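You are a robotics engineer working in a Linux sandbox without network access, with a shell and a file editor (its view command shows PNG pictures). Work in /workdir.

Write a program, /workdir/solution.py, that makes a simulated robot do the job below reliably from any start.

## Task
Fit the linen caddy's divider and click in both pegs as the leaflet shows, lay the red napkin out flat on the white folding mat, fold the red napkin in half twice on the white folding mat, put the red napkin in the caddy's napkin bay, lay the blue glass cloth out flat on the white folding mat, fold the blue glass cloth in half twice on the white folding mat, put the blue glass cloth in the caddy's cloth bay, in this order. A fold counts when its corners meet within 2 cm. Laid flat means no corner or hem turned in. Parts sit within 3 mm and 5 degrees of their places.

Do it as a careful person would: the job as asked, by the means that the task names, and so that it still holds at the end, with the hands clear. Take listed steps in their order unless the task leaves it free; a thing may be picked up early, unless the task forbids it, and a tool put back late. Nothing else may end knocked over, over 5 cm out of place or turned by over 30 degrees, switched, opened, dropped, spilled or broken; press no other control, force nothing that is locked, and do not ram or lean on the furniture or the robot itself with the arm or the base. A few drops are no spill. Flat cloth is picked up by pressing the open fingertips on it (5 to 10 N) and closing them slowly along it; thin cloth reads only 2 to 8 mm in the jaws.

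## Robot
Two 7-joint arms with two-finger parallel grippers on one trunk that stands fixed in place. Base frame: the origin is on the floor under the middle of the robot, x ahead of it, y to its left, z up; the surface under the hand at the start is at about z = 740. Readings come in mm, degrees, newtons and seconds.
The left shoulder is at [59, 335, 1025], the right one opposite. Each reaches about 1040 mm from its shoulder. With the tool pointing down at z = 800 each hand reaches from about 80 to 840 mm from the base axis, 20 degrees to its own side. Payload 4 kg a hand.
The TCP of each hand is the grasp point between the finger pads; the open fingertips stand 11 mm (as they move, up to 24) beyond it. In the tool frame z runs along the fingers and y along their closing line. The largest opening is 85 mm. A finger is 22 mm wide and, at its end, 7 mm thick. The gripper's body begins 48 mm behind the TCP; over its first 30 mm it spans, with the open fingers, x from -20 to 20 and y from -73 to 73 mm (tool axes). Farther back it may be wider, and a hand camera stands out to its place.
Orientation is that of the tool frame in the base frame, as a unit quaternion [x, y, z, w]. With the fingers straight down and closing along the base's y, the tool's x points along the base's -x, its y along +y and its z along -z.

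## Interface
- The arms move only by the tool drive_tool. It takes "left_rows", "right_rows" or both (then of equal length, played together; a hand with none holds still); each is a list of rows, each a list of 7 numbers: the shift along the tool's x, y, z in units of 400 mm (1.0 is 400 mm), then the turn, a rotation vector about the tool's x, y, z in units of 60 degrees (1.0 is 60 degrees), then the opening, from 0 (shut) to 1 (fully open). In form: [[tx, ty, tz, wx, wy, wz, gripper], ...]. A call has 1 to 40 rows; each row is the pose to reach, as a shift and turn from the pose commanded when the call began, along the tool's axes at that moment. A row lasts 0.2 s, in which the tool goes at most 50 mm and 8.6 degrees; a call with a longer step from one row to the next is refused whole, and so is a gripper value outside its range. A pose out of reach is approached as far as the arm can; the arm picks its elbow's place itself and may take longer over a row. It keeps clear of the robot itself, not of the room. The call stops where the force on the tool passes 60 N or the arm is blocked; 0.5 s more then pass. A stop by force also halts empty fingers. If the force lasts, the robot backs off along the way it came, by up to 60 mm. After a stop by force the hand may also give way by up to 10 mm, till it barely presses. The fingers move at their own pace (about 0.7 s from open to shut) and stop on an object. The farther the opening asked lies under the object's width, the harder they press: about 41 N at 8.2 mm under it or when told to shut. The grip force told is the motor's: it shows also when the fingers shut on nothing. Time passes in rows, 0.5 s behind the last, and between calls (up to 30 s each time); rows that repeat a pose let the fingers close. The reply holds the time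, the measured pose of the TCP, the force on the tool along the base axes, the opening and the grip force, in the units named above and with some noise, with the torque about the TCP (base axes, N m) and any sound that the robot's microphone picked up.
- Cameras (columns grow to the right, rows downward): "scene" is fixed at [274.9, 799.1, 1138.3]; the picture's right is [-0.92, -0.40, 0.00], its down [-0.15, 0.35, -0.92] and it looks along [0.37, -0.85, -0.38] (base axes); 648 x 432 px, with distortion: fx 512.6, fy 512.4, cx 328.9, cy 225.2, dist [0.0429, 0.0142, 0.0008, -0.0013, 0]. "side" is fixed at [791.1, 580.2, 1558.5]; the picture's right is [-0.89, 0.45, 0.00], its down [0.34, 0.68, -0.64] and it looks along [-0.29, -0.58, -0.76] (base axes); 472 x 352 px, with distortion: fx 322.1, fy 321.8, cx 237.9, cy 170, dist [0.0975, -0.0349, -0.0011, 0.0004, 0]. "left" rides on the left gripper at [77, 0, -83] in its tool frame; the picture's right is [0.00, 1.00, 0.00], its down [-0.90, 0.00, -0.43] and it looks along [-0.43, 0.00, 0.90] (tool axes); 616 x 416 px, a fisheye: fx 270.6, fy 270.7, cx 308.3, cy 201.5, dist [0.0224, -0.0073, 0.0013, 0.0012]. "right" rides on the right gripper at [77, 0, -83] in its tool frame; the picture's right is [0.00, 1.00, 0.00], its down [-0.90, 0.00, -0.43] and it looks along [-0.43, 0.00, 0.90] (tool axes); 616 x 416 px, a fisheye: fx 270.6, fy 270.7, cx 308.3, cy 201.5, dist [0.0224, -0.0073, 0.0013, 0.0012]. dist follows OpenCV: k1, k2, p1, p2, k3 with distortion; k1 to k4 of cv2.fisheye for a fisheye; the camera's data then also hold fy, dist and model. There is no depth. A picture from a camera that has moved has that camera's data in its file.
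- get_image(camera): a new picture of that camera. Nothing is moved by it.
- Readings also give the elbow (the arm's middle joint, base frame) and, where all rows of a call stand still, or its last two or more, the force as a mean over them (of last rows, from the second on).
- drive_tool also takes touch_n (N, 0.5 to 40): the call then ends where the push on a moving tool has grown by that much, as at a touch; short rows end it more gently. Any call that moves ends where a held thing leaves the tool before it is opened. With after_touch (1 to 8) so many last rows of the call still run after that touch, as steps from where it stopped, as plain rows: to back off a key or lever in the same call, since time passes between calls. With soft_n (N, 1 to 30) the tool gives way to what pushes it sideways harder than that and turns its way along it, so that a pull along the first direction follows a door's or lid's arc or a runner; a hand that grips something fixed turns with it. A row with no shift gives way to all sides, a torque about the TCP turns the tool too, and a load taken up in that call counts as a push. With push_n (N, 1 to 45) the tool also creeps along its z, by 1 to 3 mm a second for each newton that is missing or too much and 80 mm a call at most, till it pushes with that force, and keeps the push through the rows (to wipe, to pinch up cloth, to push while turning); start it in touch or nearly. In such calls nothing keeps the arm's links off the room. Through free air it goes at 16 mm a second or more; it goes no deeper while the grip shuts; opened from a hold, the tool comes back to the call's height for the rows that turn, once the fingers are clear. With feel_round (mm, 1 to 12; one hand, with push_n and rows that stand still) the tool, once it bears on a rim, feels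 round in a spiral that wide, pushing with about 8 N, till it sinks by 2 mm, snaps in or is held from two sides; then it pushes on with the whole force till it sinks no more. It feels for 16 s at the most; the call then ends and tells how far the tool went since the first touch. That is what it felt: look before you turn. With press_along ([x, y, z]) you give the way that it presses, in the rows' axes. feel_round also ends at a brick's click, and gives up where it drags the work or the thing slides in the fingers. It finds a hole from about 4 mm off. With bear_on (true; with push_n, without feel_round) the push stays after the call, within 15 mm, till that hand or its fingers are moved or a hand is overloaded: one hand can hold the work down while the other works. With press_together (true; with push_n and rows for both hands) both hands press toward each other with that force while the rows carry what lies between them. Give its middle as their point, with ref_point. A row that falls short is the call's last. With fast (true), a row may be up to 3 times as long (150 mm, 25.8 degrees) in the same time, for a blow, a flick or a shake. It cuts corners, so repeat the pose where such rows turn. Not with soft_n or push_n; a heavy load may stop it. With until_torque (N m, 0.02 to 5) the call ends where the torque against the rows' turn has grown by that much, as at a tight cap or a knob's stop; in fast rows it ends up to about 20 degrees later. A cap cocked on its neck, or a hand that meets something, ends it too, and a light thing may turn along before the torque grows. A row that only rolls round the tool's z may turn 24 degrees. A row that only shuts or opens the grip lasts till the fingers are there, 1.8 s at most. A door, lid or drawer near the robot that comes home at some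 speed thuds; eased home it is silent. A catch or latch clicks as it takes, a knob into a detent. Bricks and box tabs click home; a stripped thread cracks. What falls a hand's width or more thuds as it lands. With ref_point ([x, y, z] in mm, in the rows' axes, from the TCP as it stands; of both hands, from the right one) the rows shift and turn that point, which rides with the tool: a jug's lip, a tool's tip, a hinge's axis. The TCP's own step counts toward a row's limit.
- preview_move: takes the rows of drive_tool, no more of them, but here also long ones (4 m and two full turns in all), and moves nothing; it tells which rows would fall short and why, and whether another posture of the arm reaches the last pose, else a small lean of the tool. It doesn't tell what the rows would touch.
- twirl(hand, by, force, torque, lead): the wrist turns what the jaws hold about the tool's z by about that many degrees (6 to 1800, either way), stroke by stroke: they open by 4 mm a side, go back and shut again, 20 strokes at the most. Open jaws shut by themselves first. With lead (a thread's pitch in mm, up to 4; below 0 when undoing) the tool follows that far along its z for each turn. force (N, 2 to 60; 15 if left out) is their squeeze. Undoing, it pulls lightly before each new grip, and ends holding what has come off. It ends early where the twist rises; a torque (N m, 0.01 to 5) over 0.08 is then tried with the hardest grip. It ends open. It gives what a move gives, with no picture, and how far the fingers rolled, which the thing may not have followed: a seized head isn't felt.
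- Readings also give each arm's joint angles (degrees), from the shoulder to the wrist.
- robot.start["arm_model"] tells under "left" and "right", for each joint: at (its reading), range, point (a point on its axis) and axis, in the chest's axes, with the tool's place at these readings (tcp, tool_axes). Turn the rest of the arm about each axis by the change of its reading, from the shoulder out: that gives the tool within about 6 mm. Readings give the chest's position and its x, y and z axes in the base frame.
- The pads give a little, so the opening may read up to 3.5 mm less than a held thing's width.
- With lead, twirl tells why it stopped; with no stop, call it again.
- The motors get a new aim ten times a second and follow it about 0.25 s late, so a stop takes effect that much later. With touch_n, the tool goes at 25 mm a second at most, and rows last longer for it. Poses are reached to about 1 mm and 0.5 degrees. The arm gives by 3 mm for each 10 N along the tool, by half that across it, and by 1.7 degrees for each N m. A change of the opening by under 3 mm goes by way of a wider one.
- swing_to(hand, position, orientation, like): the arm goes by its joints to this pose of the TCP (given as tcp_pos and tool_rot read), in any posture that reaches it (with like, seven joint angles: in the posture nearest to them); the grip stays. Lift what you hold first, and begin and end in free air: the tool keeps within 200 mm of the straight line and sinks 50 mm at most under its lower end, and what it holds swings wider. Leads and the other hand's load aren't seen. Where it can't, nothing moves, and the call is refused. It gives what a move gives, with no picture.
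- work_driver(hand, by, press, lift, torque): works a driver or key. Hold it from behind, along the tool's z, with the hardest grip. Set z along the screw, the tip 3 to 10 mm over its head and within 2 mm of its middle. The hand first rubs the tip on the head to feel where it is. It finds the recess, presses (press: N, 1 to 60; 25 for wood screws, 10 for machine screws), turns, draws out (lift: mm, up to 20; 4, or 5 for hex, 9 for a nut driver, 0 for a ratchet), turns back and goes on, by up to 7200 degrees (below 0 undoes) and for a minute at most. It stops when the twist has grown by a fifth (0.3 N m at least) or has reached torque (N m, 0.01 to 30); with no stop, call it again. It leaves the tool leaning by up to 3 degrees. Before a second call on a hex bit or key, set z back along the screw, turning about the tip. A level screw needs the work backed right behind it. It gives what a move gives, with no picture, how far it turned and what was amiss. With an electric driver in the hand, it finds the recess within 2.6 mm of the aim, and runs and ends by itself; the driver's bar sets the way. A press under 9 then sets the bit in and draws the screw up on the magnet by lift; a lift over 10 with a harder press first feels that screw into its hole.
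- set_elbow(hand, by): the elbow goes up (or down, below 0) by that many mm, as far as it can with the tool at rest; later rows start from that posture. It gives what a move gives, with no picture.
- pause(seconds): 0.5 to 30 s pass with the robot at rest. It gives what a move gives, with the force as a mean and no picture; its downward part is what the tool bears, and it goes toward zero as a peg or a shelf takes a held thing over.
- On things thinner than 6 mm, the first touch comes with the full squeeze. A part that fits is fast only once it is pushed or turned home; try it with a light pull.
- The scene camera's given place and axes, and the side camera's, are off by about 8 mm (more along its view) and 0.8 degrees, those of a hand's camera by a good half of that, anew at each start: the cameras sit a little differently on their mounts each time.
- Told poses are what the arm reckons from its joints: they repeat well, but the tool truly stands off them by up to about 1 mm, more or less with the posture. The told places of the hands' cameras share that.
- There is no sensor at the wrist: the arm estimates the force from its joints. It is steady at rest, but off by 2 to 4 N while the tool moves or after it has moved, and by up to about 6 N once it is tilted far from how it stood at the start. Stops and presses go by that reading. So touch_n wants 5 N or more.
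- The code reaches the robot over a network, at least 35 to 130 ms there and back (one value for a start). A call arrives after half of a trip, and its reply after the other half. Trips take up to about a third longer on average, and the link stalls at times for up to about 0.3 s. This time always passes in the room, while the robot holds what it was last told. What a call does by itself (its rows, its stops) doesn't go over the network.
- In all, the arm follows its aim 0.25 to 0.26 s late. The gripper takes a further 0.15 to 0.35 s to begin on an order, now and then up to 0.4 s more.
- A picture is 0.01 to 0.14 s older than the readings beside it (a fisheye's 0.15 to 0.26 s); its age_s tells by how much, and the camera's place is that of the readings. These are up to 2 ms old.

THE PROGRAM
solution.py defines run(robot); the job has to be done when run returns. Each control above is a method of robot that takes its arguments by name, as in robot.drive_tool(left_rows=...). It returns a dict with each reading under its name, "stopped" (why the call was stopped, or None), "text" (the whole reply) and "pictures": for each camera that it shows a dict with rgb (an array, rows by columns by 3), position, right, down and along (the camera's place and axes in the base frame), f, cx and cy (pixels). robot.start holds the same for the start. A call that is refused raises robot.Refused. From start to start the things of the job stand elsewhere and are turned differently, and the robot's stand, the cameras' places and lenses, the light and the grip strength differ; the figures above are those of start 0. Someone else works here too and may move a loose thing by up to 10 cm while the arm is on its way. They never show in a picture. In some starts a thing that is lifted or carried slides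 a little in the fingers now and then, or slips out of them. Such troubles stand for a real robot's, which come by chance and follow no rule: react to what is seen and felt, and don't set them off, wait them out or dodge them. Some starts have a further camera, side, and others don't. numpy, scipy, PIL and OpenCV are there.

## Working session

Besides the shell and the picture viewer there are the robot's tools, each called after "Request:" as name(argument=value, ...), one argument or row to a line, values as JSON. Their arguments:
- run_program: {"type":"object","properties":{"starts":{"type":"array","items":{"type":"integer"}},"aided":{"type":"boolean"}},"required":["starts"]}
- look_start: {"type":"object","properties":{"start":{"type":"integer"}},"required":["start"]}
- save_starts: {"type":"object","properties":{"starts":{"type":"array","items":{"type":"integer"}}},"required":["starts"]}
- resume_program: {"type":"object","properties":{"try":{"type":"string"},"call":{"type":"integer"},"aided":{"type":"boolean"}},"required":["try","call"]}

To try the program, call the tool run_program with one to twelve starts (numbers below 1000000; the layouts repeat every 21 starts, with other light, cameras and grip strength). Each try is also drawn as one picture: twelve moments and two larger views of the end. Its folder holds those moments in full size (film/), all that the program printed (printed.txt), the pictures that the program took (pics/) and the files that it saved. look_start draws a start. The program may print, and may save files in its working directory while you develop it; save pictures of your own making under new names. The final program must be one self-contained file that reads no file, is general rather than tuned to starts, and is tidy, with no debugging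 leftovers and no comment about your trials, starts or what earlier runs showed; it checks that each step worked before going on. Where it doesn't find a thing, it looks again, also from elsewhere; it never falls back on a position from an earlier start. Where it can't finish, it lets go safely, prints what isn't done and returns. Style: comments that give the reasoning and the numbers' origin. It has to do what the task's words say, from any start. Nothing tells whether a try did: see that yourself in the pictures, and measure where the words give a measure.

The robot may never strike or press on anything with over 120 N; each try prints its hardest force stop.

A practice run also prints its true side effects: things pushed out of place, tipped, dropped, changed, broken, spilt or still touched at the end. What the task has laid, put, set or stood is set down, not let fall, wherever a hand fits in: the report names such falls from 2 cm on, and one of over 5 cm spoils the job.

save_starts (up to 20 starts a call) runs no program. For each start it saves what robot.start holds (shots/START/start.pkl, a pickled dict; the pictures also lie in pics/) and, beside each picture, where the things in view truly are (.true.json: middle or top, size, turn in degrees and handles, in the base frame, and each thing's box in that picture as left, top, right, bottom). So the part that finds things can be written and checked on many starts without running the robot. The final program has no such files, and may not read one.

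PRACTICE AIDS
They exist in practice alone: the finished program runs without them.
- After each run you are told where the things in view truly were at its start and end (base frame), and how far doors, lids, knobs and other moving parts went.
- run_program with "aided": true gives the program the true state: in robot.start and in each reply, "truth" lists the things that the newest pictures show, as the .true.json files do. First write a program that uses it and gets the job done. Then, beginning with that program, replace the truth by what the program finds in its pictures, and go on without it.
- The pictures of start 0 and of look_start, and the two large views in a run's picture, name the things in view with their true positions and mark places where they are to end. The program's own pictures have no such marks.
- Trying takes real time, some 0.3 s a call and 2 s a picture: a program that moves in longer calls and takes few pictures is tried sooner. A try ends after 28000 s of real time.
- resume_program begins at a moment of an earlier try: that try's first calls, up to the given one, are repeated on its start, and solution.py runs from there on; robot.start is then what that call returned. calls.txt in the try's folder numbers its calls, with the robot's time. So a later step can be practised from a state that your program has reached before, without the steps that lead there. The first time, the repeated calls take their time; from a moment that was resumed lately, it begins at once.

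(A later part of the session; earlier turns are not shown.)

```bash
cd /workdir; cat src/85_fold.py dev/devhead.py
```

```text
# ---------------------------------------------------------------- folding

def hem_grip(bench, outline, corner, beside, along, width, drop, slant=0):
    """A pinch on the edge between two corners, `along` mm from the first and turned toward the second by `slant`."""
    way = unit(beside - corner)
    inward = np.cross(UP, way) * np.sign(np.cross(UP, way) @ (outline.middle - corner))
    inward = unit(inward + np.tan(np.radians(slant)) * way)
    offsets = outline.rim - corner - along * way
    # The outer finger has to clear whatever sticks out most across its width.
    near = (length(np.cross(offsets, inward)) < 12) & (length(offsets) < 40)
    edge = offsets[near][np.argmin(offsets[near] @ inward)] if near.any() else np.zeros(3)
    return edge_grip(bench, corner + along * way + (edge if along == 0 else edge @ inward * inward), inward, width, 6 + 3 * (along == 0), drop)


def folding_course(bench, grip, moved, goals, level, short, back):
    """Carry a pinch over to its mirror image, in which the edge `moved` lies on the edge `goals`.

    Both edges are pairs of corners, and it is the first ones that have to meet. The fingertips stop
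    `short` of the image of the pinched edge."""
    old, new = unit(moved[1] - moved[0]), unit(goals[1] - goals[0])
    mirror = np.outer(new, old) + np.outer(np.cross(new, UP), np.cross(UP, old))
    start, way = at(anchor(grip), MAT_TOP), -mirror @ grip.inward
    end = at(goals[0] + mirror @ (grip.edge - (grip.outside - 6) * grip.inward - moved[0]) - short * way, MAT_TOP + level) - back * unit(at(goals[0] - moved[0], 0))
    swing = wrap(bearing(way) - bearing(grip.inward))
    # The arc stays a tenth inside the half circle about the crease, so the lower half isn't lifted.
    arc = [Station([start + (end - start) * s + np.sin(np.pi * s) ** 0.8 * 0.45 * length(end - start) * UP],
                   turn(UP, s * swing) @ grip.inward, 30 * s - 3, 0.29, 0, 0.22 * swing * np.sin(np.pi * s))
           for s in np.arange(1, 8) / 8]
    return [pinch_station(bench, grip)] + arc + [release_station(end, way, 27, wipe=10)]


def end_of(corners, way, first):
    """The two corners that lie farthest along a way; of these the one farthest along `first` leads."""
    return sorted(sorted(corners, key=lambda corner: corner @ way)[2:], key=lambda corner: -corner @ first)


def fold_options(bench, outline, way, first, pinches, level, extra=0):
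    """The two ways to share a fold between the hands, as (cost, grips, poses, courses, way).

    `pinches` gives (along, width, drop, slant, short) for the corner toward `first` and for the other."""
    corners, options = outline.corners()[0], []
    moved, goals = (end_of(corners, sign * way, first) for sign in (-1, 1))
    grips = [hem_grip(bench, outline, *moved[::order], *values[:4]) for order, values in zip((1, -1), pinches)]
    courses = [folding_course(bench, grip, moved[::order], goals[::order], level, *values[4:])
               for grip, order, values in zip(grips, (1, -1), pinches)]
    for hands in itertools.permutations(HANDS):
        taken, own = dict(zip(hands, grips)), dict(zip(hands, courses))
        if (taken['left'].edge - taken['right'].edge)[1] > -60:
            cost, poses = plan(bench, own, facing_away(taken) if length(moved[0] - moved[1]) < 200 else None)
            # A fold needs the whole sweep, to catch every layer and to keep the cloth in its place.
            options.append((cost + extra + 30 * sum(grip.sweep < grip.width for grip in grips), taken, poses, own, way))
    return options


def fold(bench, options, wipes=0):
    """Carry out the cheapest option of fold_options(). Returns its way."""
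    bot = bench.bot
    print('  fold options', [(np.round(o[0]).item(), ''.join(h[0] for h in o[1]), round(bearing(o[4]))) for o in options])  #DEV
    _, grips, poses, courses, way = first_in_reach(bench, options)
    mark(bench, 'fold', list(grips.values()), [])  #DEV
    pinch(bench, grips, poses)
    jaw_pictures(bench, grips, 'fold'); cloth_probe(bench, 'pinched')  #DEV
    bot.go({h: poses[h][1:] for h in grips}, step=25, rest=1)
    cloth_probe(bench, 'over pitch %s %s' % ([round(np.degrees(np.arcsin(-bot.axes(h)[:, 2] @ courses[h][-1].way))) for h in grips], in_jaws(bench, grips)))  #DEV
    ends = {h: course[-1] for h, course in courses.items()}
    release(bench, {h: end.way for h, end in ends.items()}, wipe=10)
    if wipes:
        cloth_probe(bench, 'released')  #DEV
        stroke(bench, {h: [at(end.tips[0] + along * end.way, MAT_TOP + wipes) for along in (-15, 45)] for h, end in ends.items()})
    return way


def first_fold(bench, outline):
    """Lay one hem on the opposite one, by its two tips. Returns the way that it went."""
    x, y, _ = bench.mat_axes.T
    tips = [(0, P['tipW'], P['tipW'] * np.radians(3), 45, P['short'], P['back'])] * 2
    return fold(bench, [option for way, extra in ((-x, 0), (y, 20), (x, 70))
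                        for option in fold_options(bench, outline, way, np.cross(UP, way), tips, 5, extra)])


def second_fold(bench, outline, opened):
    """Carry one end of the strip over to the other. `opened` points from its crease to its open side.

    Returns the way that the end went."""
    along = np.cross(UP, opened)
    # The packet is within easy reach of the caddy if it ends on the left.
    return fold(bench, [option for way in (along, -along)
                        for option in fold_options(bench, outline, way, opened, P['second'], 9, 30 * (way[1] < -0.5))], P['wipes'])


def stow(bench, colour, outline, first, second):
    """Take the packet by its four corners, which keeps them together, and draw it over a wall into its bay.

    `loose` points from its middle to those corners."""
    bot, caddy = bench.bot, bench.caddy
    options, kind = [], P['stow']
    if kind == 'spine':
        corners = outline.corners()[0]
        ends = end_of(corners, -second, first)
        grip = hem_grip(bench, outline, *ends, length(ends[1] - ends[0]) / 2, P['spineW'], 5)
        outward = -grip.inward
    else:
        corner = outline.rim[np.argmax(outline.rim @ (first + second) * (-1 if kind == 'closed' else 1))]
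        outward = unit(corner - outline.middle)
        across = np.cross(UP, outward)
        grip = edge_grip(bench, corner, -outward, 70, 9, 6)
        for depth in np.arange(30, 10, -2) if kind != 'diag' else []:
            chord = (outline.rim - corner)[(corner - outline.rim) @ outward < depth + 11] @ across
            grip = Grip(corner - depth * outward + ((chord.max() + chord.min()) / 2 - 42) * across, across, 84, 0, 42, 0)
            if np.ptp(chord) < 76:
                break
        print('  stow depth', kind, depth if kind != 'diag' else 0)  #DEV
    offset = at(anchor(grip) - outline.middle, 0)
    hang = offset @ outward - ((outline.rim - outline.middle) @ outward).min()
    for quarter in range(4):
        way = heading(bearing(caddy.x) + 90 * quarter + 45 * (kind != 'spine'))
        swing = wrap(bearing(way) - bearing(outward))
        end, closing = caddy.bay(colour) + turn(UP, swing) @ offset - 2 * way, turn(UP, swing) @ grip.inward
        course = [Station([end - back * way + rise * UP], closing, 0, 0.2) for back, rise in (
            (hang + 12, hang + 65), (hang + 8, hang + 10), (hang - 40, hang - 40), (55, 52), (25, 25))]
        course.append(Station([end + 6 * UP], closing, 0, 0.5, 22))
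        lift = [pinch_station(bench, grip)] + [Station([at(anchor(grip) - back * outward, MAT_TOP + rise)], grip.inward, 0, 0.2)
                                               for back, rise in ((20, 80), (90, hang + 75))]
        lift.append(Station([(lift[-1].tips[0] + course[0].tips[0]) / 2], turn(UP, swing / 2) @ grip.inward, 0, 0.1))
        cost, poses = plan(bench, {'left': lift + course})
        # Behind the bay there should be a plain wall, not the divider or a peg.
        cost += 25 * max(0, -way @ caddy.y) + 15 * max(0, way @ unit(caddy.bay(colour) - caddy.middle)) + 0.03 * abs(swing)
        options.append((cost, {'left': grip}, poses, way))
    print('  stow options', [(np.round(o[0]).item(), round(bearing(o[3]))) for o in options], round(bearing(outward)))  #DEV
    _, grips, poses, way = first_in_reach(bench, options)
    mark(bench, 'stow', list(grips.values()), [])  #DEV
    pinch(bench, grips, poses)
    cloth_probe(bench, 'pinched')  #DEV
    bot.go({'left': poses['left'][1:5]}, step=25, rest=2)
    bot.picture('scene'); cloth_probe(bench, 'above bay')  #DEV
    bot.go({'left': poses['left'][5:]}, step=18, rest=1)
    cloth_probe(bench, 'down')  #DEV
    bot.go({'left': [(bot.place('left') + rise * UP, None, 22) for rise in (0, 0, 0, 60)]}, step=15)


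def do_cloth(bench, colour, outline=None):
    bench.colour = colour  #DEV
    outline = outline or lay_flat(bench, colour, bench.on_mat(0, -350))
    checkpoint(bench, 'flat')  #DEV
    first = first_fold(bench, outline)
    outline = see_cloth(bench, colour, bench.mat)
    report(bench, 'ONCE', outline); close_up(bench, outline.rim[np.argmax(outline.rim @ (first + np.cross(UP, first)))], 'once')  #DEV
    second = second_fold(bench, outline, first)
    outline = see_cloth(bench, colour, outline.middle)
    report(bench, 'TWICE', outline); close_up(bench, outline.rim[np.argmax(outline.rim @ (first + second))], 'twice')  #DEV
    stow(bench, colour, outline, first, second)
    outline = see_cloth(bench, colour, bench.caddy.bay(colour))
    report(bench, 'STOWED', outline)  #DEV

# ---- dev helpers
import time, os, sys, json, pickle
np.set_printoptions(precision=1, suppress=True, linewidth=200)
def show(b,h,tag=''):
    s=b.state; print(tag,h,'t',s['time_s'],'p',s[h+'_tcp_pos'],'F',s[h+'_contact_force'],'o',s[h+'_opening'],'gf',s[h+'_grasp_force'],'q',np.round(s[h+'_joint angles']).astype(int).tolist(), ('STOP '+s['stopped'][:90]) if s['stopped'] else '')
def truth(b,name):
    for t in b.state.get('truth',[]):
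        if t['name']==name: return t
def T(b,N,tag=''):
    t=truth(b,N); print(tag,'t=%.1f'%b.state['time_s'],t and (np.array(t['own_corners']).astype(int).tolist(),t['lies_open'],t['top_z']))
def loadpic(f):
    c={k:(np.array(v) if isinstance(v,list) else v) for k,v in json.load(open(f.replace('.png','.json'))).items()}
    c['rgb']=cv2.imread(f)[...,::-1].copy(); return c
def ortho(c,x0,x1,y0,y1,z,res=1.0):
    xs=np.arange(x1,x0,-res); ys=np.arange(y1,y0,-res); X,Y=np.meshgrid(xs,ys,indexing='ij')
    uv=project(c,np.stack([X,Y,np.full_like(X,z)],-1)).astype(np.float32)
    return cv2.remap(c['rgb'],uv[...,0],uv[...,1],cv2.INTER_CUBIC)
_logf=None
def log(*a):
    global _logf
    if _logf is None: _logf=open('log.txt','w')
    _logf.write(' '.join(str(x) for x in a)+'\n'); _logf.flush()
_print=print
print=log
def tool_of(c):
    F=camera_axes(c); M=np.array([[0,1,0],[-.9,0,-.43],[-.43,0,.9]]).T; M/=np.linalg.norm(M,axis=0); R=F@np.linalg.inv(M); return c['position']-R@[77,0,-83],R
def loadhand(f,err=None,g=85):
    c=loadpic(f); p,R=tool_of(c)
    if err is not None: c=remounted(c,err)
    c['free']=free_pixels(c,p,R,g); return c
_mounts={}
def tool_at(c,s,h):
    if (s,h) not in _mounts:
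        st=pickle.load(open('/workdir/shots/%d/start.pkl'%s,'rb')); c0=st['pictures'][h]; R=Rotation.from_quat(st[h+'_tool_rot']).as_matrix()
        _mounts[s,h]=(R.T@(np.array(c0['position'])-st[h+'_tcp_pos']),R.T@camera_axes(c0),st[h+'_opening'])
    t,M,g=_mounts[s,h]; R=Rotation.from_matrix(camera_axes(c)@np.linalg.inv(M)).as_matrix(); return c['position']-R@t,R,g
def probe(bench,what,tag=''):
    b=bench.bot
    if 'truth' not in b.state: return
    n={'red':'red marker peg','blue':'blue marker peg','divider':'caddy divider'}[what]
    b.picture('scene'); t=truth(b,n); c=truth(b,'linen caddy')
    print('   TRUTH',tag,what,t and (t['centre'],t['yaw'],t['tilt']),'caddy',c and (c['centre'][:2],c['yaw']))
def log(*a,end='\n'):
    global _logf
    if _logf is None: _logf=open('log.txt','w')
    _logf.write(' '.join(str(x) for x in a)+end); _logf.flush()
print=log
_NAMES={'red':'red napkin','blue':'blue glass cloth'}
_n=[0]; _last={}
def cloth_truth(bench):
    t=truth(bench.bot,_NAMES[bench.colour]) if 'truth' in bench.bot.state else None
    return t
def spreads(c):
    d=lambda i,j:int(np.linalg.norm(c[i]-c[j]))
    return [d(0,1),d(1,2),d(2,3),d(3,0),d(0,2),d(1,3)]
def cloth_probe(bench,tag):
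    t=cloth_truth(bench)
    if t:
        c=np.array(t['own_corners']); print('  TRUTH',tag,'t=%.0f'%bench.bot.state['time_s'],(c-at(bench.mat,742)).astype(int).tolist(),'open',t['lies_open'],'top',int(t['top_z'])-742,'d',spreads(c))
def sketch(bench,colour,cam,outline,target):
    _n[0]+=1; bench.colour=colour
    v=TopView(cam,target,260,744,1.0); im=np.ascontiguousarray(v.rgb[::-1,::-1,::-1])
    px=lambda p:(int(round(519-(p[1]-v.origin[1]))),int(round(519-(p[0]-v.origin[0]))))
    t=cloth_truth(bench)
    if outline is not None:
        for p in outline.rim[::3]: cv2.circle(im,px(p),0,(0,255,0),-1)
    if t:
        for k,p in enumerate(t['own_corners']): cv2.circle(im,px(p),4,(0,255,255),1); cv2.putText(im,'%d:%d'%(k,p[2]-742),(px(p)[0]+5,px(p)[1]),0,0.5,(0,0,0),1)
    cv2.putText(im,'%d t%.0f %s'%(_n[0],bench.bot.state['time_s'],t and t['lies_open']),(5,25),0,0.8,(255,0,255),2)
    _last.update(im=im,px=px,name='look%02d.jpg'%_n[0]); cv2.imwrite(_last['name'],im)
    pickle.dump(dict(colour=colour,rim=outline and outline.rim,truth=t,mat=bench.mat,cam={k:x for k,x in cam.items() if k not in ('red','blue','white','grey','light')},tint=bench.eyes.tint[cam['hand']],target=target),open('look%02d.pkl'%_n[0],'wb'))
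    print('LOOK',_n[0],colour,outline and 'area %.2f box %s whole %s'%(outline.area/CLOTH_SIDES[colour].prod(),length(outline.box-np.roll(outline.box,1,0))[:2],outline.whole)); cloth_probe(bench,'')
def mark(bench,tag,grips,odds):
    t=cloth_truth(bench); near=[]
    for g in grips:
        cv2.arrowedLine(_last['im'],_last['px'](g.edge-g.outside*g.inward),_last['px'](g.edge+(g.width-g.outside)*g.inward),(255,0,255),2)
        if t: d=length((np.array(t['own_corners'])-g.edge)[:,:2]); o=np.array(t['own_corners'])[d.argmin()]-g.edge; near.append(('c%d'%d.argmin(),int(o@g.inward),int(o@np.cross(UP,g.inward)),'z%d'%(o[2]+g.edge[2]-742)))
    cv2.putText(_last['im'],tag,(5,510),0,0.7,(255,0,255),2); cv2.imwrite(_last['name'],_last['im'])
    print(' MOVE',tag,np.round(odds,2).tolist(),near)
def checkpoint(bench,tag):
    api=bench.bot.api; ov=bench.overview; al=bench.eyes.album; st=bench.bot.state
    bench.bot.api=None; bench.overview=[]; bench.eyes.album={h:[None]*8 for h in HANDS}; bench.bot.state={k:v for k,v in st.items() if k!='pictures'}
    d={k:v for k,v in bench.__dict__.items() if k not in ('bot','eyes','caddy')}
    pickle.dump(dict(empty=bench.bot.empty,bench=d,caddy=bench.caddy.__dict__,error=bench.eyes.error,tint=bench.eyes.tint,arm_model=st['arm_model']),open('bench.pkl','wb'))
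    bench.bot.api=api; bench.overview=ov; bench.eyes.album=al; bench.bot.state=st
    print('CHECKPOINT',tag,'t',st['time_s'],'real %.0f'%(time.time()-_t0),'cpu %.0f'%time.process_time())
_t0=time.time()
def restored(robot,folder):
    d=pickle.load(open('/workdir/runs/%s/bench.pkl'%folder,'rb')); robot.start.setdefault('arm_model',d['arm_model']); robot.start.setdefault('pictures',{})
    bench=Bench(robot); bench.__dict__.update(d['bench']); bench.caddy=Caddy.__new__(Caddy); bench.caddy.__dict__.update(d['caddy'])
    bench.bot.empty=d.get('empty',bench.bot.empty); bench.eyes.error,bench.eyes.tint=d['error'],d['tint']; bench.eyes.album={h:[None]*8 for h in HANDS}
    return bench
def own(bench): return np.array(cloth_truth(bench)['own_corners'])
def joints(bench,tag=''): print('   q',tag,{h[0]:np.round(bench.bot.state[h+'_joint angles']).astype(int).tolist() for h in HANDS})
def in_jaws(bench,hands):
    t=cloth_truth(bench); out=''
    if t:
        for h in hands:
            d=(np.array(t['own_corners'])-bench.bot.tips(h))@bench.bot.axes(h); o=np.argsort(length(d))
            for k in [o[0]]+[j for j in o[1:] if length(d[j])<45]: out+=' %s:c%d%s'%(h[0],k,(d[k]*[1,1,-1]).round().astype(int).tolist())
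    return out
def START():
    import re
    m=re.search(r'start(\d+)',os.getcwd()); return int(m.group(1)) if m else -1
V2={'narrow':dict(second=[(0,36,3,45,10,5),(0,45,3.5,30,22,5)],wipes=0),
    'mid':dict(second=[(0,44,3.5,45,14,5),(0,45,3.5,30,22,5)],wipes=0),
    'wide':dict(second=[(0,52,4,45,18,5),(0,50,4,30,26,5)],wipes=0)}
P=dict(short=10,back=6,drag_x=-30,until=420,tipW=33,wider=9,press=14,xcost=0,stow='spine',spineW=56,**V2['narrow'])
def jaw_pictures(bench,hands,tag):
    if 'truth' not in bench.bot.state: return
    for h in hands:
        cam=bench.eyes.look(h); _n.append(0); b=bench.bot
        d=(own(bench)-b.tips(h))@b.axes(h)*[1,1,-1]
        pickle.dump(dict(cam={k:x for k,x in cam.items() if k not in ('red','blue','white','grey','light')},tint=bench.eyes.tint[h],colour=bench.colour,d=d,o=b.opening(h),tag=tag),open('jaw%02d.pkl'%len(_n),'wb'))
def close_up(bench,point,tag):
    if 'truth' not in bench.bot.state: return
    h='left' if point[1]>bench.mat[1] else 'right'
    try:
        bench.alone(h); cam=bench.eyes.view(h,point,190)
    except Setback: return
    pickle.dump(dict(cam={k:x for k,x in cam.items() if k not in ('red','blue','white','grey','light')},tint=bench.eyes.tint[h],colour=bench.colour,corners=own(bench),point=point),open('close_%s.pkl'%tag,'wb'))
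ROUNDS=14
MASKS=[]
def report(bench,tag,outline):
    t=cloth_truth(bench); c,g=outline.corners(); out='%s t=%.0f sides %s'%(tag,bench.bot.state['time_s'],length(c-np.roll(c,1,0)).round().astype(int).tolist())
    if t:
        T=np.array(t['own_corners']); D=length((T[:,None]-T)[...,:2]); Z=(T[:,2]-742).astype(int).tolist()
        if tag=='ONCE':
            pr=min(([(0,1),(3,2)],[(0,3),(1,2)]),key=lambda pr:sum(D[p] for p in pr)); out+=' ERR %s'%[(p,(T[p[1]]-T[p[0]]).round().astype(int).tolist()) for p in pr]
        else: out+=' SPREAD xy %.0f 3d %.0f %s'%(D.max(),length(T[:,None]-T).max(),(T-T.mean(0))[:,:2].round().astype(int).tolist())
        out+=' z %s top %d'%(Z,t['top_z']-742)
    if tag=='STOWED': L=bench.caddy.local(outline.rim)-bench.caddy.local(bench.caddy.bay(bench.colour)); out+=' in bay %s %s'%(L.min(0)[:2].round(),L.max(0)[:2].round())
    print(out); checkpoint(bench,tag)
```

Request:
run_program(
  starts=[758,780,804,827,853,879,902,905,927,951,974,1000],
  aided=true,
)

```text
start 758: the program ran to its end; ended at 352 s after 163 calls; force stops 0; side effects: none; picture: runs/048_start758/film.png
truly, at the start (base frame, mm): caddy divider middle [738.0, -37.0, 779.0], turned -89.0 degrees; red marker peg middle [790.0, 111.0, 754.0], turned -141.0 degrees; blue marker peg middle [710.0, 89.0, 754.0], turned 102.0 degrees; red napkin middle [448.0, -328.0, 759.0], its own corners [[470.0, -340.0, 741.0], [373.0, -248.0, 741.0], [367.0, -292.0, 741.0], [442.0, -376.0, 741.0]], 25% lying open; white folding mat top [498.0, -35.0, 742.0], turned 90.0 degrees; caddy's napkin bay top [439.0, 253.0, 744.0], turned 90.0 degrees; blue glass cloth middle [591.0, -462.0, 762.0], its own corners [[521.0, -461.0, 743.0], [561.0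, -524.0, 741.0], [643.0, -514.0, 741.0], [577.0, -440.0, 741.0]], 23% lying open; caddy's cloth bay top [635.0, 253.0, 744.0], turned 90.0 degrees; linen caddy middle [537.0, 266.0, 760.0], turned 0.0 degrees
truly, at the end (base frame, mm): caddy divider middle [743.0, -51.0, 779.0], turned -90.0 degrees; red marker peg middle [790.0, 111.0, 754.0], turned -141.0 degrees; blue marker peg middle [826.0, 131.0, 750.0], turned -37.0 degrees; red napkin middle [483.0, -50.0, 743.0], its own corners [[342.0, 112.0, 756.0], [616.0, 89.0, 753.0], [628.0, -198.0, 743.0], [334.0, -182.0, 743.0]], 99% lying open; white folding mat top [498.0, -35.0, 742.0], turned 90.0 degrees; caddy's napkin bay top [439.0, 253.0, 744.0], turned 90.0 degrees; blue glass cloth middle [591.0, -462.0, 762.0], its own corners [[521.0, -461.0, 743.0], [561.0, -524.0, 741.0], [643.0, -514.0, 741.0], [577.0, -440.0, 741.0]], 23% lying open; caddy's cloth bay top [635.0, 253.0, 744.0], turned 90.0 degrees; descaler carton middle [439.0, 540.0, 749.0], turned -4.0 degrees; test strip case middle [564.0, 545.0, 748.0], turned 5.0 degrees; brown mailer right inner wall middle [462.0, 652.0, 741.0], turned to 0.0 degrees (shut 90.0, open 0.0); brown mailer right wall top middle [462.0, 689.0, 741.0], turned to 0.0 degrees (shut 90.0, open 0.0); brown mailer right outer wall middle [462.0, 727.0, 741.0], turned to -0.0 degrees (shut 90.0, open 0.0); brown mailer right back ear middle [549.0, 741.0, 741.0], turned to 0.0 degrees (shut 90.0, open 0.0); brown mailer right front ear middle [375.0, 741.0, 741.0], turned to -0.0 degrees (shut 90.0, open 0.0); linen caddy middle [537.0, 266.0, 760.0], turned 0.0 degrees
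truly, parts that move: brown mailer right inner wall turns from 90 (shut) to 0 (open) degrees: 0 at the start, 0 to 0 on the way, 0 at the end; brown mailer right wall top turns from 90 (shut) to 0 (open) degrees: 0 at the start, 0 to 0 on the way, 0 at the end; brown mailer right outer wall turns from 90 (shut) to 0 (open) degrees: -0 at the start, -0 to -0 on the way, -0 at the end; brown mailer right back ear turns from 90 (shut) to 0 (open) degrees: 0 at the start, 0 to 0 on the way, 0 at the end; brown mailer right front ear turns from 90 (shut) to 0 (open) degrees: -0 at the start, -0 to -0 on the way, -0 at the end; brown mailer right lid wing turns from 90 (shut) to 0 (open) degrees: 0 at the start, 0 to 0 on the way, 0 at the end

start 780: the program ran to its end; ended at 363 s after 182 calls; force stops 0; side effects: none; picture: runs/048_start780/film.png
truly, at the start (base frame, mm): caddy divider middle [685.0, -76.0, 779.0], turned -94.0 degrees; red marker peg middle [747.0, -62.0, 754.0], turned 161.0 degrees; blue marker peg middle [669.0, 115.0, 754.0], turned 66.0 degrees; red napkin middle [398.0, -328.0, 759.0], its own corners [[420.0, -340.0, 741.0], [323.0, -248.0, 741.0], [317.0, -292.0, 741.0], [392.0, -376.0, 741.0]], 25% lying open; white folding mat top [448.0, -35.0, 742.0], turned 90.0 degrees; caddy's napkin bay top [389.0, 253.0, 744.0], turned 90.0 degrees; blue glass cloth middle [541.0, -462.0, 762.0], its own corners [[471.0, -461.0, 743.0], [511.0, -524.0, 741.0], [593.0, -514.0, 741.0], [527.0, -440.0, 741.0]], 23% lying open; caddy's cloth bay top [585.0, 253.0, 744.0], turned 90.0 degrees; linen caddy middle [487.0, 266.0, 760.0], turned 0.0 degrees; parts holder middle [668.0, -74.0, 754.0], turned -94.0 degrees
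truly, at the end (base frame, mm): caddy divider middle [685.0, -76.0, 779.0], turned -94.0 degrees; red marker peg middle [747.0, -62.0, 754.0], turned 161.0 degrees; blue marker peg middle [669.0, 115.0, 754.0], turned 66.0 degrees; red napkin middle [398.0, -328.0, 759.0], its own corners [[420.0, -340.0, 741.0], [321.0, -249.0, 741.0], [317.0, -292.0, 741.0], [392.0, -376.0, 741.0]], 26% lying open; white folding mat top [448.0, -35.0, 742.0], turned 90.0 degrees; caddy's napkin bay top [391.0, 254.0, 744.0], turned 91.0 degrees; blue glass cloth middle [455.0, -32.0, 744.0], its own corners [[587.0, -191.0, 751.0], [337.0, -183.0, 743.0], [312.0, 116.0, 744.0], [578.0, 105.0, 749.0]], 97% lying open; caddy's cloth bay top [587.0, 257.0, 744.0], turned 91.0 degrees; test strip case middle [514.0, 545.0, 748.0], turned 5.0 degrees; descaler carton middle [389.0, 540.0, 749.0], turned -4.0 degrees; brown mailer right inner wall middle [412.0, 652.0, 741.0], turned to 0.0 degrees (shut 90.0, open 0.0); brown mailer right wall top middle [412.0, 689.0, 741.0], turned to 0.0 degrees (shut 90.0, open 0.0); brown mailer right outer wall middle [412.0, 727.0, 741.0], turned to -0.0 degrees (shut 90.0, open 0.0); brown mailer right back ear middle [499.0, 741.0, 741.0], turned to 0.0 degrees (shut 90.0, open 0.0); brown mailer right lid wing middle [587.0, 748.0, 741.0], turned to 0.0 degrees (shut 90.0, open 0.0); brown mailer right front ear middle [325.0, 741.0, 741.0], turned to -0.0 degrees (shut 90.0, open 0.0)
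truly, parts that move: brown mailer right inner wall turns from 90 (shut) to 0 (open) degrees: 0 at the start, 0 to 0 on the way, 0 at the end; brown mailer right wall top turns from 90 (shut) to 0 (open) degrees: 0 at the start, 0 to 0 on the way, 0 at the end; brown mailer right outer wall turns from 90 (shut) to 0 (open) degrees: -0 at the start, -0 to -0 on the way, -0 at the end; brown mailer right back ear turns from 90 (shut) to 0 (open) degrees: 0 at the start, 0 to 0 on the way, 0 at the end; brown mailer right lid wing turns from 90 (shut) to 0 (open) degrees: 0 at the start, 0 to 0 on the way, 0 at the end; brown mailer right front ear turns from 90 (shut) to 0 (open) degrees: -0 at the start, -0 to -0 on the way, -0 at the end

start 804: the program ran to its end; ended at 340 s after 162 calls; force stops 0; side effects: none; picture: runs/048_start804/film.png
truly, at the start (base frame, mm): caddy divider middle [720.0, -19.0, 779.0], turned -89.0 degrees; red marker peg middle [789.0, 11.0, 754.0], turned 161.0 degrees; blue marker peg middle [796.0, -65.0, 754.0], turned -132.0 degrees; red napkin middle [448.0, -328.0, 759.0], its own corners [[470.0, -340.0, 741.0], [372.0, -248.0, 741.0], [367.0, -292.0, 741.0], [442.0, -377.0, 741.0]], 25% lying open; white folding mat top [497.0, -35.0, 742.0], turned 90.0 degrees; caddy's napkin bay top [439.0, 253.0, 744.0], turned 90.0 degrees; blue glass cloth middle [591.0, -462.0, 762.0], its own corners [[521.0, -461.0, 743.0], [560.0, -524.0, 741.0], [642.0, -514.0, 741.0], [577.0, -440.0, 741.0]], 23% lying open; caddy's cloth bay top [635.0, 253.0, 744.0], turned 90.0 degrees; linen caddy middle [537.0, 265.0, 760.0], turned 0.0 degrees; parts holder middle [703.0, -19.0, 754.0], turned -89.0 degrees
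truly, at the end (base frame, mm): caddy divider middle [721.0, -20.0, 779.0], turned -89.0 degrees; red marker peg middle [789.0, 11.0, 754.0], turned 161.0 degrees; blue marker peg middle [796.0, -65.0, 754.0], turned -132.0 degrees; red napkin middle [491.0, 91.0, 758.0], its own corners [[548.0, 64.0, 743.0], [463.0, 120.0, 749.0], [489.0, 153.0, 759.0], [535.0, 95.0, 771.0]], 20% lying open; white folding mat top [497.0, -35.0, 742.0], turned 90.0 degrees; caddy's napkin bay top [439.0, 253.0, 744.0], turned 90.0 degrees; blue glass cloth middle [591.0, -462.0, 762.0], its own corners [[521.0, -461.0, 743.0], [560.0, -524.0, 741.0], [642.0, -514.0, 741.0], [577.0, -440.0, 741.0]], 23% lying open; caddy's cloth bay top [635.0, 253.0, 744.0], turned 90.0 degrees; descaler carton middle [439.0, 540.0, 749.0], turned -4.0 degrees; test strip case middle [564.0, 545.0, 748.0], turned 5.0 degrees; brown mailer right inner wall middle [462.0, 652.0, 741.0], turned to 0.0 degrees (shut 90.0, open 0.0); brown mailer right wall top middle [462.0, 689.0, 741.0], turned to 0.0 degrees (shut 90.0, open 0.0); brown mailer right outer wall middle [462.0, 727.0, 741.0], turned to -0.0 degrees (shut 90.0, open 0.0); brown mailer right back ear middle [549.0, 741.0, 741.0], turned to 0.0 degrees (shut 90.0, open 0.0); brown mailer right front ear middle [375.0, 741.0, 741.0], turned to -0.0 degrees (shut 90.0, open 0.0); linen caddy middle [537.0, 265.0, 760.0], turned 0.0 degrees
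truly, parts that move: brown mailer right inner wall turns from 90 (shut) to 0 (open) degrees: 0 at the start, 0 to 0 on the way, 0 at the end; brown mailer right wall top turns from 90 (shut) to 0 (open) degrees: 0 at the start, 0 to 0 on the way, 0 at the end; brown mailer right outer wall turns from 90 (shut) to 0 (open) degrees: -0 at the start, -0 to -0 on the way, -0 at the end; brown mailer right back ear turns from 90 (shut) to 0 (open) degrees: 0 at the start, 0 to 0 on the way, 0 at the end; brown mailer right front ear turns from 90 (shut) to 0 (open) degrees: -0 at the start, -0 to -0 on the way, -0 at the end; brown mailer right lid wing turns from 90 (shut) to 0 (open) degrees: 0 at the start, 0 to 0 on the way, 0 at the end

start 827: the program ran to its end; ended at 244 s after 118 calls; force stops 0; side effects: glass cloth is still touched; picture: runs/048_start827/film.png
truly, at the start (base frame, mm): caddy divider middle [718.0, -96.0, 779.0], turned -89.0 degrees; red marker peg middle [721.0, -231.0, 754.0], turned 170.0 degrees; blue marker peg middle [798.0, -93.0, 754.0], turned -102.0 degrees; red napkin middle [448.0, -378.0, 759.0], its own corners [[470.0, -390.0, 741.0], [373.0, -298.0, 741.0], [367.0, -342.0, 741.0], [442.0, -426.0, 741.0]], 25% lying open; white folding mat top [498.0, -85.0, 742.0], turned 90.0 degrees; caddy's napkin bay top [439.0, 203.0, 744.0], turned 90.0 degrees; blue glass cloth middle [591.0, -512.0, 762.0], its own corners [[521.0, -511.0, 743.0], [561.0, -574.0, 741.0], [643.0, -564.0, 741.0], [577.0, -490.0, 741.0]], 23% lying open; caddy's cloth bay top [635.0, 203.0, 744.0], turned 90.0 degrees; linen caddy middle [537.0, 216.0, 760.0], turned 0.0 degrees; parts holder middle [701.0, -97.0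, 754.0], turned -89.0 degrees
truly, at the end (base frame, mm): caddy divider middle [718.0, -96.0, 779.0], turned -89.0 degrees; red marker peg middle [721.0, -231.0, 754.0], turned 170.0 degrees; blue marker peg middle [798.0, -93.0, 754.0], turned -102.0 degrees; red napkin middle [448.0, -378.0, 759.0], its own corners [[470.0, -390.0, 741.0], [373.0, -298.0, 741.0], [367.0, -342.0, 741.0], [442.0, -426.0, 741.0]], 25% lying open; white folding mat top [498.0, -85.0, 742.0], turned 90.0 degrees; caddy's napkin bay top [439.0, 203.0, 744.0], turned 90.0 degrees; blue glass cloth middle [438.0, -99.0, 762.0], its own corners [[383.0, 30.0, 745.0], [393.0, 11.0, 745.0], [386.0, -113.0, 868.0], [479.0, -214.0, 743.0]], 34% lying open; caddy's cloth bay top [635.0, 203.0, 744.0], turned 90.0 degrees; parts holder middle [701.0, -97.0, 754.0], turned -89.0 degrees; linen caddy middle [537.0, 216.0, 760.0], turned 0.0 degrees
truly, parts that move: brown mailer right inner wall turns from 90 (shut) to 0 (open) degrees: 0 at the start, 0 to 0 on the way, 0 at the end; brown mailer right wall top turns from 90 (shut) to 0 (open) degrees: 0 at the start, 0 to 0 on the way, 0 at the end; brown mailer right outer wall turns from 90 (shut) to 0 (open) degrees: -0 at the start, -0 to -0 on the way, -0 at the end; brown mailer right back ear turns from 90 (shut) to 0 (open) degrees: 0 at the start, 0 to 0 on the way, 0 at the end; brown mailer right front ear turns from 90 (shut) to 0 (open) degrees: -0 at the start, -0 to -0 on the way, -0 at the end; brown mailer right lid wing turns from 90 (shut) to 0 (open) degrees: 0 at the start, 0 to 0 on the way, 0 at the end

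start 853: the program ran to its end; ended at 353 s after 184 calls; force stops 0; side effects: none; picture: runs/048_start853/film.png
truly, at the start (base frame, mm): caddy divider middle [687.0, -114.0, 779.0], turned -94.0 degrees; red marker peg middle [701.0, -278.0, 754.0], turned -161.0 degrees; blue marker peg middle [741.0, -220.0, 754.0], turned 173.0 degrees; red napkin middle [398.0, -428.0, 759.0], its own corners [[420.0, -440.0, 741.0], [323.0, -348.0, 741.0], [317.0, -392.0, 741.0], [392.0, -476.0, 741.0]], 25% lying open; white folding mat top [448.0, -135.0, 742.0], turned 90.0 degrees; caddy's napkin bay top [389.0, 153.0, 744.0], turned 90.0 degrees; blue glass cloth middle [541.0, -562.0, 762.0], its own corners [[471.0, -561.0, 743.0], [511.0, -624.0, 741.0], [593.0, -614.0, 741.0], [527.0, -540.0, 741.0]], 23% lying open; caddy's cloth bay top [585.0, 153.0, 744.0], turned 90.0 degrees; linen caddy middle [487.0, 166.0, 760.0], turned 0.0 degrees; parts holder middle [670.0, -112.0, 754.0], turned -94.0 degrees
truly, at the end (base frame, mm): caddy divider middle [687.0, -114.0, 779.0], turned -94.0 degrees; red marker peg middle [701.0, -278.0, 754.0], turned -161.0 degrees; blue marker peg middle [741.0, -220.0, 754.0], turned 173.0 degrees; red napkin middle [501.0, -203.0, 748.0], its own corners [[547.0, 3.0, 761.0], [417.0, -234.0, 753.0], [608.0, -295.0, 744.0], [378.0, -178.0, 768.0]], 45% lying open; white folding mat top [448.0, -135.0, 742.0], turned 90.0 degrees; caddy's napkin bay top [390.0, 154.0, 744.0], turned 90.0 degrees; blue glass cloth middle [541.0, -562.0, 762.0], its own corners [[471.0, -561.0, 743.0], [511.0, -624.0, 741.0], [593.0, -614.0, 741.0], [527.0, -540.0, 741.0]], 23% lying open; caddy's cloth bay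 top [586.0, 154.0, 744.0], turned 90.0 degrees; brown mailer right inner wall middle [412.0, 552.0, 741.0], turned to 0.0 degrees (shut 90.0, open 0.0); test strip case middle [514.0, 445.0, 748.0], turned 5.0 degrees; brown mailer right wall top middle [412.0, 589.0, 741.0], turned to 0.0 degrees (shut 90.0, open 0.0); descaler carton middle [389.0, 440.0, 749.0], turned -4.0 degrees; brown mailer right outer wall middle [412.0, 627.0, 741.0], turned to -0.0 degrees (shut 90.0, open 0.0); brown mailer right back ear middle [499.0, 641.0, 741.0], turned to 0.0 degrees (shut 90.0, open 0.0); brown mailer right lid wing middle [587.0, 648.0, 741.0], turned to 0.0 degrees (shut 90.0, open 0.0); brown mailer back wall middle [500.0, 760.0, 741.0], turned to -0.0 degrees (shut 90.0, open 0.0)
truly, parts that move: brown mailer right inner wall turns from 90 (shut) to 0 (open) degrees: 0 at the start, 0 to 0 on the way, 0 at the end; brown mailer right wall top turns from 90 (shut) to 0 (open) degrees: 0 at the start, 0 to 0 on the way, 0 at the end; brown mailer right outer wall turns from 90 (shut) to 0 (open) degrees: -0 at the start, -0 to -0 on the way, -0 at the end; brown mailer right back ear turns from 90 (shut) to 0 (open) degrees: 0 at the start, 0 to 0 on the way, 0 at the end; brown mailer right lid wing turns from 90 (shut) to 0 (open) degrees: 0 at the start, 0 to 0 on the way, 0 at the end; brown mailer right front ear turns from 90 (shut) to 0 (open) degrees: -0 at the start, -0 to -0 on the way, -0 at the end; brown mailer back wall turns from 90 (shut) to 0 (open) degrees: -0 at the start, -0 to -0 on the way, -0 at the end; brown mailer lid turns from 90 (shut) to 0 (open) degrees: -0 at the start, -0 to -0 on the way, -0 at the end

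start 879: the program ran to its end; ended at 268 s after 113 calls; force stops 0; side effects: none; picture: runs/048_start879/film.png
truly, at the start (base frame, mm): caddy divider middle [725.0, -35.0, 779.0], turned -90.0 degrees; red marker peg middle [755.0, -163.0, 754.0], turned 36.0 degrees; blue marker peg middle [746.0, 119.0, 754.0], turned -7.0 degrees; red napkin middle [448.0, -328.0, 759.0], its own corners [[470.0, -340.0, 741.0], [373.0, -248.0, 741.0], [367.0, -292.0, 741.0], [442.0, -376.0, 741.0]], 25% lying open; white folding mat top [498.0, -35.0, 742.0], turned 90.0 degrees; caddy's napkin bay top [439.0, 253.0, 744.0], turned 90.0 degrees; blue glass cloth middle [591.0, -462.0, 762.0], its own corners [[521.0, -461.0, 743.0], [561.0, -524.0, 741.0], [643.0, -514.0, 741.0], [577.0, -440.0, 741.0]], 23% lying open; caddy's cloth bay top [635.0, 253.0, 744.0], turned 90.0 degrees; linen caddy middle [537.0, 266.0, 760.0], turned 0.0 degrees; parts holder middle [708.0, -35.0, 754.0], turned -90.0 degrees; leaflet middle [919.0, 144.0, 873.0], turned -87.0 degrees
truly, at the end (base frame, mm): caddy divider middle [725.0, -35.0, 779.0], turned -90.0 degrees; red marker peg middle [755.0, -163.0, 754.0], turned 36.0 degrees; blue marker peg middle [746.0, 119.0, 754.0], turned -7.0 degrees; red napkin middle [448.0, -328.0, 759.0], its own corners [[470.0, -340.0, 741.0], [372.0, -248.0, 741.0], [367.0, -292.0, 741.0], [442.0, -376.0, 741.0]], 25% lying open; white folding mat top [498.0, -35.0, 742.0], turned 90.0 degrees; caddy's napkin bay top [439.0, 253.0, 744.0], turned 90.0 degrees; blue glass cloth middle [639.0, 246.0, 754.0], its own corners [[608.0, 174.0, 767.0], [713.0, 308.0, 758.0], [715.0, 319.0, 745.0], [701.0, 301.0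, 745.0]], 25% lying open; caddy's cloth bay top [635.0, 253.0, 744.0], turned 90.0 degrees; linen caddy middle [537.0, 266.0, 760.0], turned 0.0 degrees; leaflet middle [919.0, 144.0, 873.0], turned -87.0 degrees; test strip case middle [564.0, 545.0, 748.0], turned 5.0 degrees; descaler carton middle [439.0, 540.0, 749.0], turned -4.0 degrees; parts holder middle [708.0, -35.0, 754.0], turned -90.0 degrees
truly, parts that move: brown mailer right inner wall turns from 90 (shut) to 0 (open) degrees: 0 at the start, 0 to 0 on the way, 0 at the end; brown mailer right wall top turns from 90 (shut) to 0 (open) degrees: 0 at the start, 0 to 0 on the way, 0 at the end; brown mailer right outer wall turns from 90 (shut) to 0 (open) degrees: -0 at the start, -0 to -0 on the way, -0 at the end; brown mailer right back ear turns from 90 (shut) to 0 (open) degrees: 0 at the start, 0 to 0 on the way, 0 at the end; brown mailer right front ear turns from 90 (shut) to 0 (open) degrees: -0 at the start, -0 to -0 on the way, -0 at the end; brown mailer right lid wing turns from 90 (shut) to 0 (open) degrees: 0 at the start, 0 to 0 on the way, 0 at the end

start 902: the program ran to its end; ended at 302 s after 135 calls; force stops 0; side effects: none; picture: runs/048_start902/film.png
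truly, at the start (base frame, mm): caddy divider middle [718.0, -83.0, 779.0], turned -90.0 degrees; red marker peg middle [772.0, -58.0, 754.0], turned -129.0 degrees; blue marker peg middle [729.0, -262.0, 754.0], turned -54.0 degrees; red napkin middle [448.0, -428.0, 759.0], its own corners [[470.0, -440.0, 741.0], [373.0, -348.0, 741.0], [367.0, -392.0, 741.0], [442.0, -476.0, 741.0]], 25% lying open; white folding mat top [498.0, -135.0, 742.0], turned 90.0 degrees; caddy's napkin bay top [439.0, 153.0, 744.0], turned 90.0 degrees; blue glass cloth middle [591.0, -562.0, 762.0], its own corners [[521.0, -561.0, 743.0], [561.0, -624.0, 741.0], [643.0, -614.0, 741.0], [577.0, -540.0, 741.0]], 23% lying open; caddy's cloth bay top [635.0, 153.0, 744.0], turned 90.0 degrees; linen caddy middle [537.0, 166.0, 760.0], turned 0.0 degrees; parts holder middle [701.0, -83.0, 754.0], turned -90.0 degrees
truly, at the end (base frame, mm): caddy divider middle [719.0, -84.0, 779.0], turned -90.0 degrees; red marker peg middle [772.0, -58.0, 754.0], turned -129.0 degrees; blue marker peg middle [729.0, -262.0, 754.0], turned -54.0 degrees; red napkin middle [424.0, 157.0, 752.0], its own corners [[351.0, 94.0, 745.0], [388.0, 86.0, 744.0], [371.0, 102.0, 757.0], [365.0, 124.0, 745.0]], 25% lying open; white folding mat top [498.0, -135.0, 742.0], turned 90.0 degrees; caddy's napkin bay top [439.0, 153.0, 744.0], turned 90.0 degrees; blue glass cloth middle [591.0, -562.0, 762.0], its own corners [[521.0, -561.0, 743.0], [561.0, -624.0, 741.0], [643.0, -614.0, 741.0], [577.0, -540.0, 741.0]], 23% lying open; caddy's cloth bay top [635.0, 153.0, 744.0], turned 90.0 degrees; linen caddy middle [537.0, 166.0, 760.0], turned 0.0 degrees; descaler carton middle [439.0, 440.0, 749.0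], turned -4.0 degrees; test strip case middle [564.0, 445.0, 748.0], turned 5.0 degrees
truly, parts that move: brown mailer right inner wall turns from 90 (shut) to 0 (open) degrees: 0 at the start, 0 to 0 on the way, 0 at the end; brown mailer right wall top turns from 90 (shut) to 0 (open) degrees: 0 at the start, 0 to 0 on the way, 0 at the end; brown mailer right outer wall turns from 90 (shut) to 0 (open) degrees: -0 at the start, -0 to -0 on the way, -0 at the end; brown mailer right back ear turns from 90 (shut) to 0 (open) degrees: 0 at the start, 0 to 0 on the way, 0 at the end; brown mailer right front ear turns from 90 (shut) to 0 (open) degrees: -0 at the start, -0 to -0 on the way, -0 at the end; brown mailer right lid wing turns from 90 (shut) to 0 (open) degrees: 0 at the start, 0 to 0 on the way, 0 at the end

start 905: the program ran to its end; ended at 343 s after 154 calls; force stops 1, the hardest at 66 N; side effects: none; picture: runs/048_start905/film.png
truly, at the start (base frame, mm): caddy divider middle [738.0, -37.0, 779.0], turned -89.0 degrees; red marker peg middle [790.0, 111.0, 754.0], turned -141.0 degrees; blue marker peg middle [710.0, 89.0, 754.0], turned 102.0 degrees; red napkin middle [448.0, -328.0, 759.0], its own corners [[470.0, -340.0, 741.0], [373.0, -248.0, 741.0], [367.0, -292.0, 741.0], [442.0, -376.0, 741.0]], 25% lying open; white folding mat top [498.0, -35.0, 742.0], turned 90.0 degrees; caddy's napkin bay top [439.0, 253.0, 744.0], turned 90.0 degrees; blue glass cloth middle [591.0, -462.0, 762.0], its own corners [[521.0, -461.0, 743.0], [561.0, -524.0, 741.0], [643.0, -514.0, 741.0], [577.0, -440.0, 741.0]], 23% lying open; caddy's cloth bay top [635.0, 253.0, 744.0], turned 90.0 degrees; descaler carton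 middle [439.0, 540.0, 749.0], turned -4.0 degrees; brown mailer right inner wall middle [462.0, 652.0, 741.0], turned to 0.0 degrees (shut 90.0, open 0.0); brown mailer right wall top middle [462.0, 689.0, 741.0], turned to 0.0 degrees (shut 90.0, open 0.0); test strip case middle [564.0, 545.0, 748.0], turned 5.0 degrees; brown mailer right outer wall middle [462.0, 727.0, 741.0], turned to -0.0 degrees (shut 90.0, open 0.0); brown mailer right front ear middle [375.0, 741.0, 741.0], turned to -0.0 degrees (shut 90.0, open 0.0); brown mailer right back ear middle [549.0, 741.0, 741.0], turned to 0.0 degrees (shut 90.0, open 0.0); brown mailer right lid wing middle [637.0, 748.0, 741.0], turned to 0.0 degrees (shut 90.0, open 0.0)
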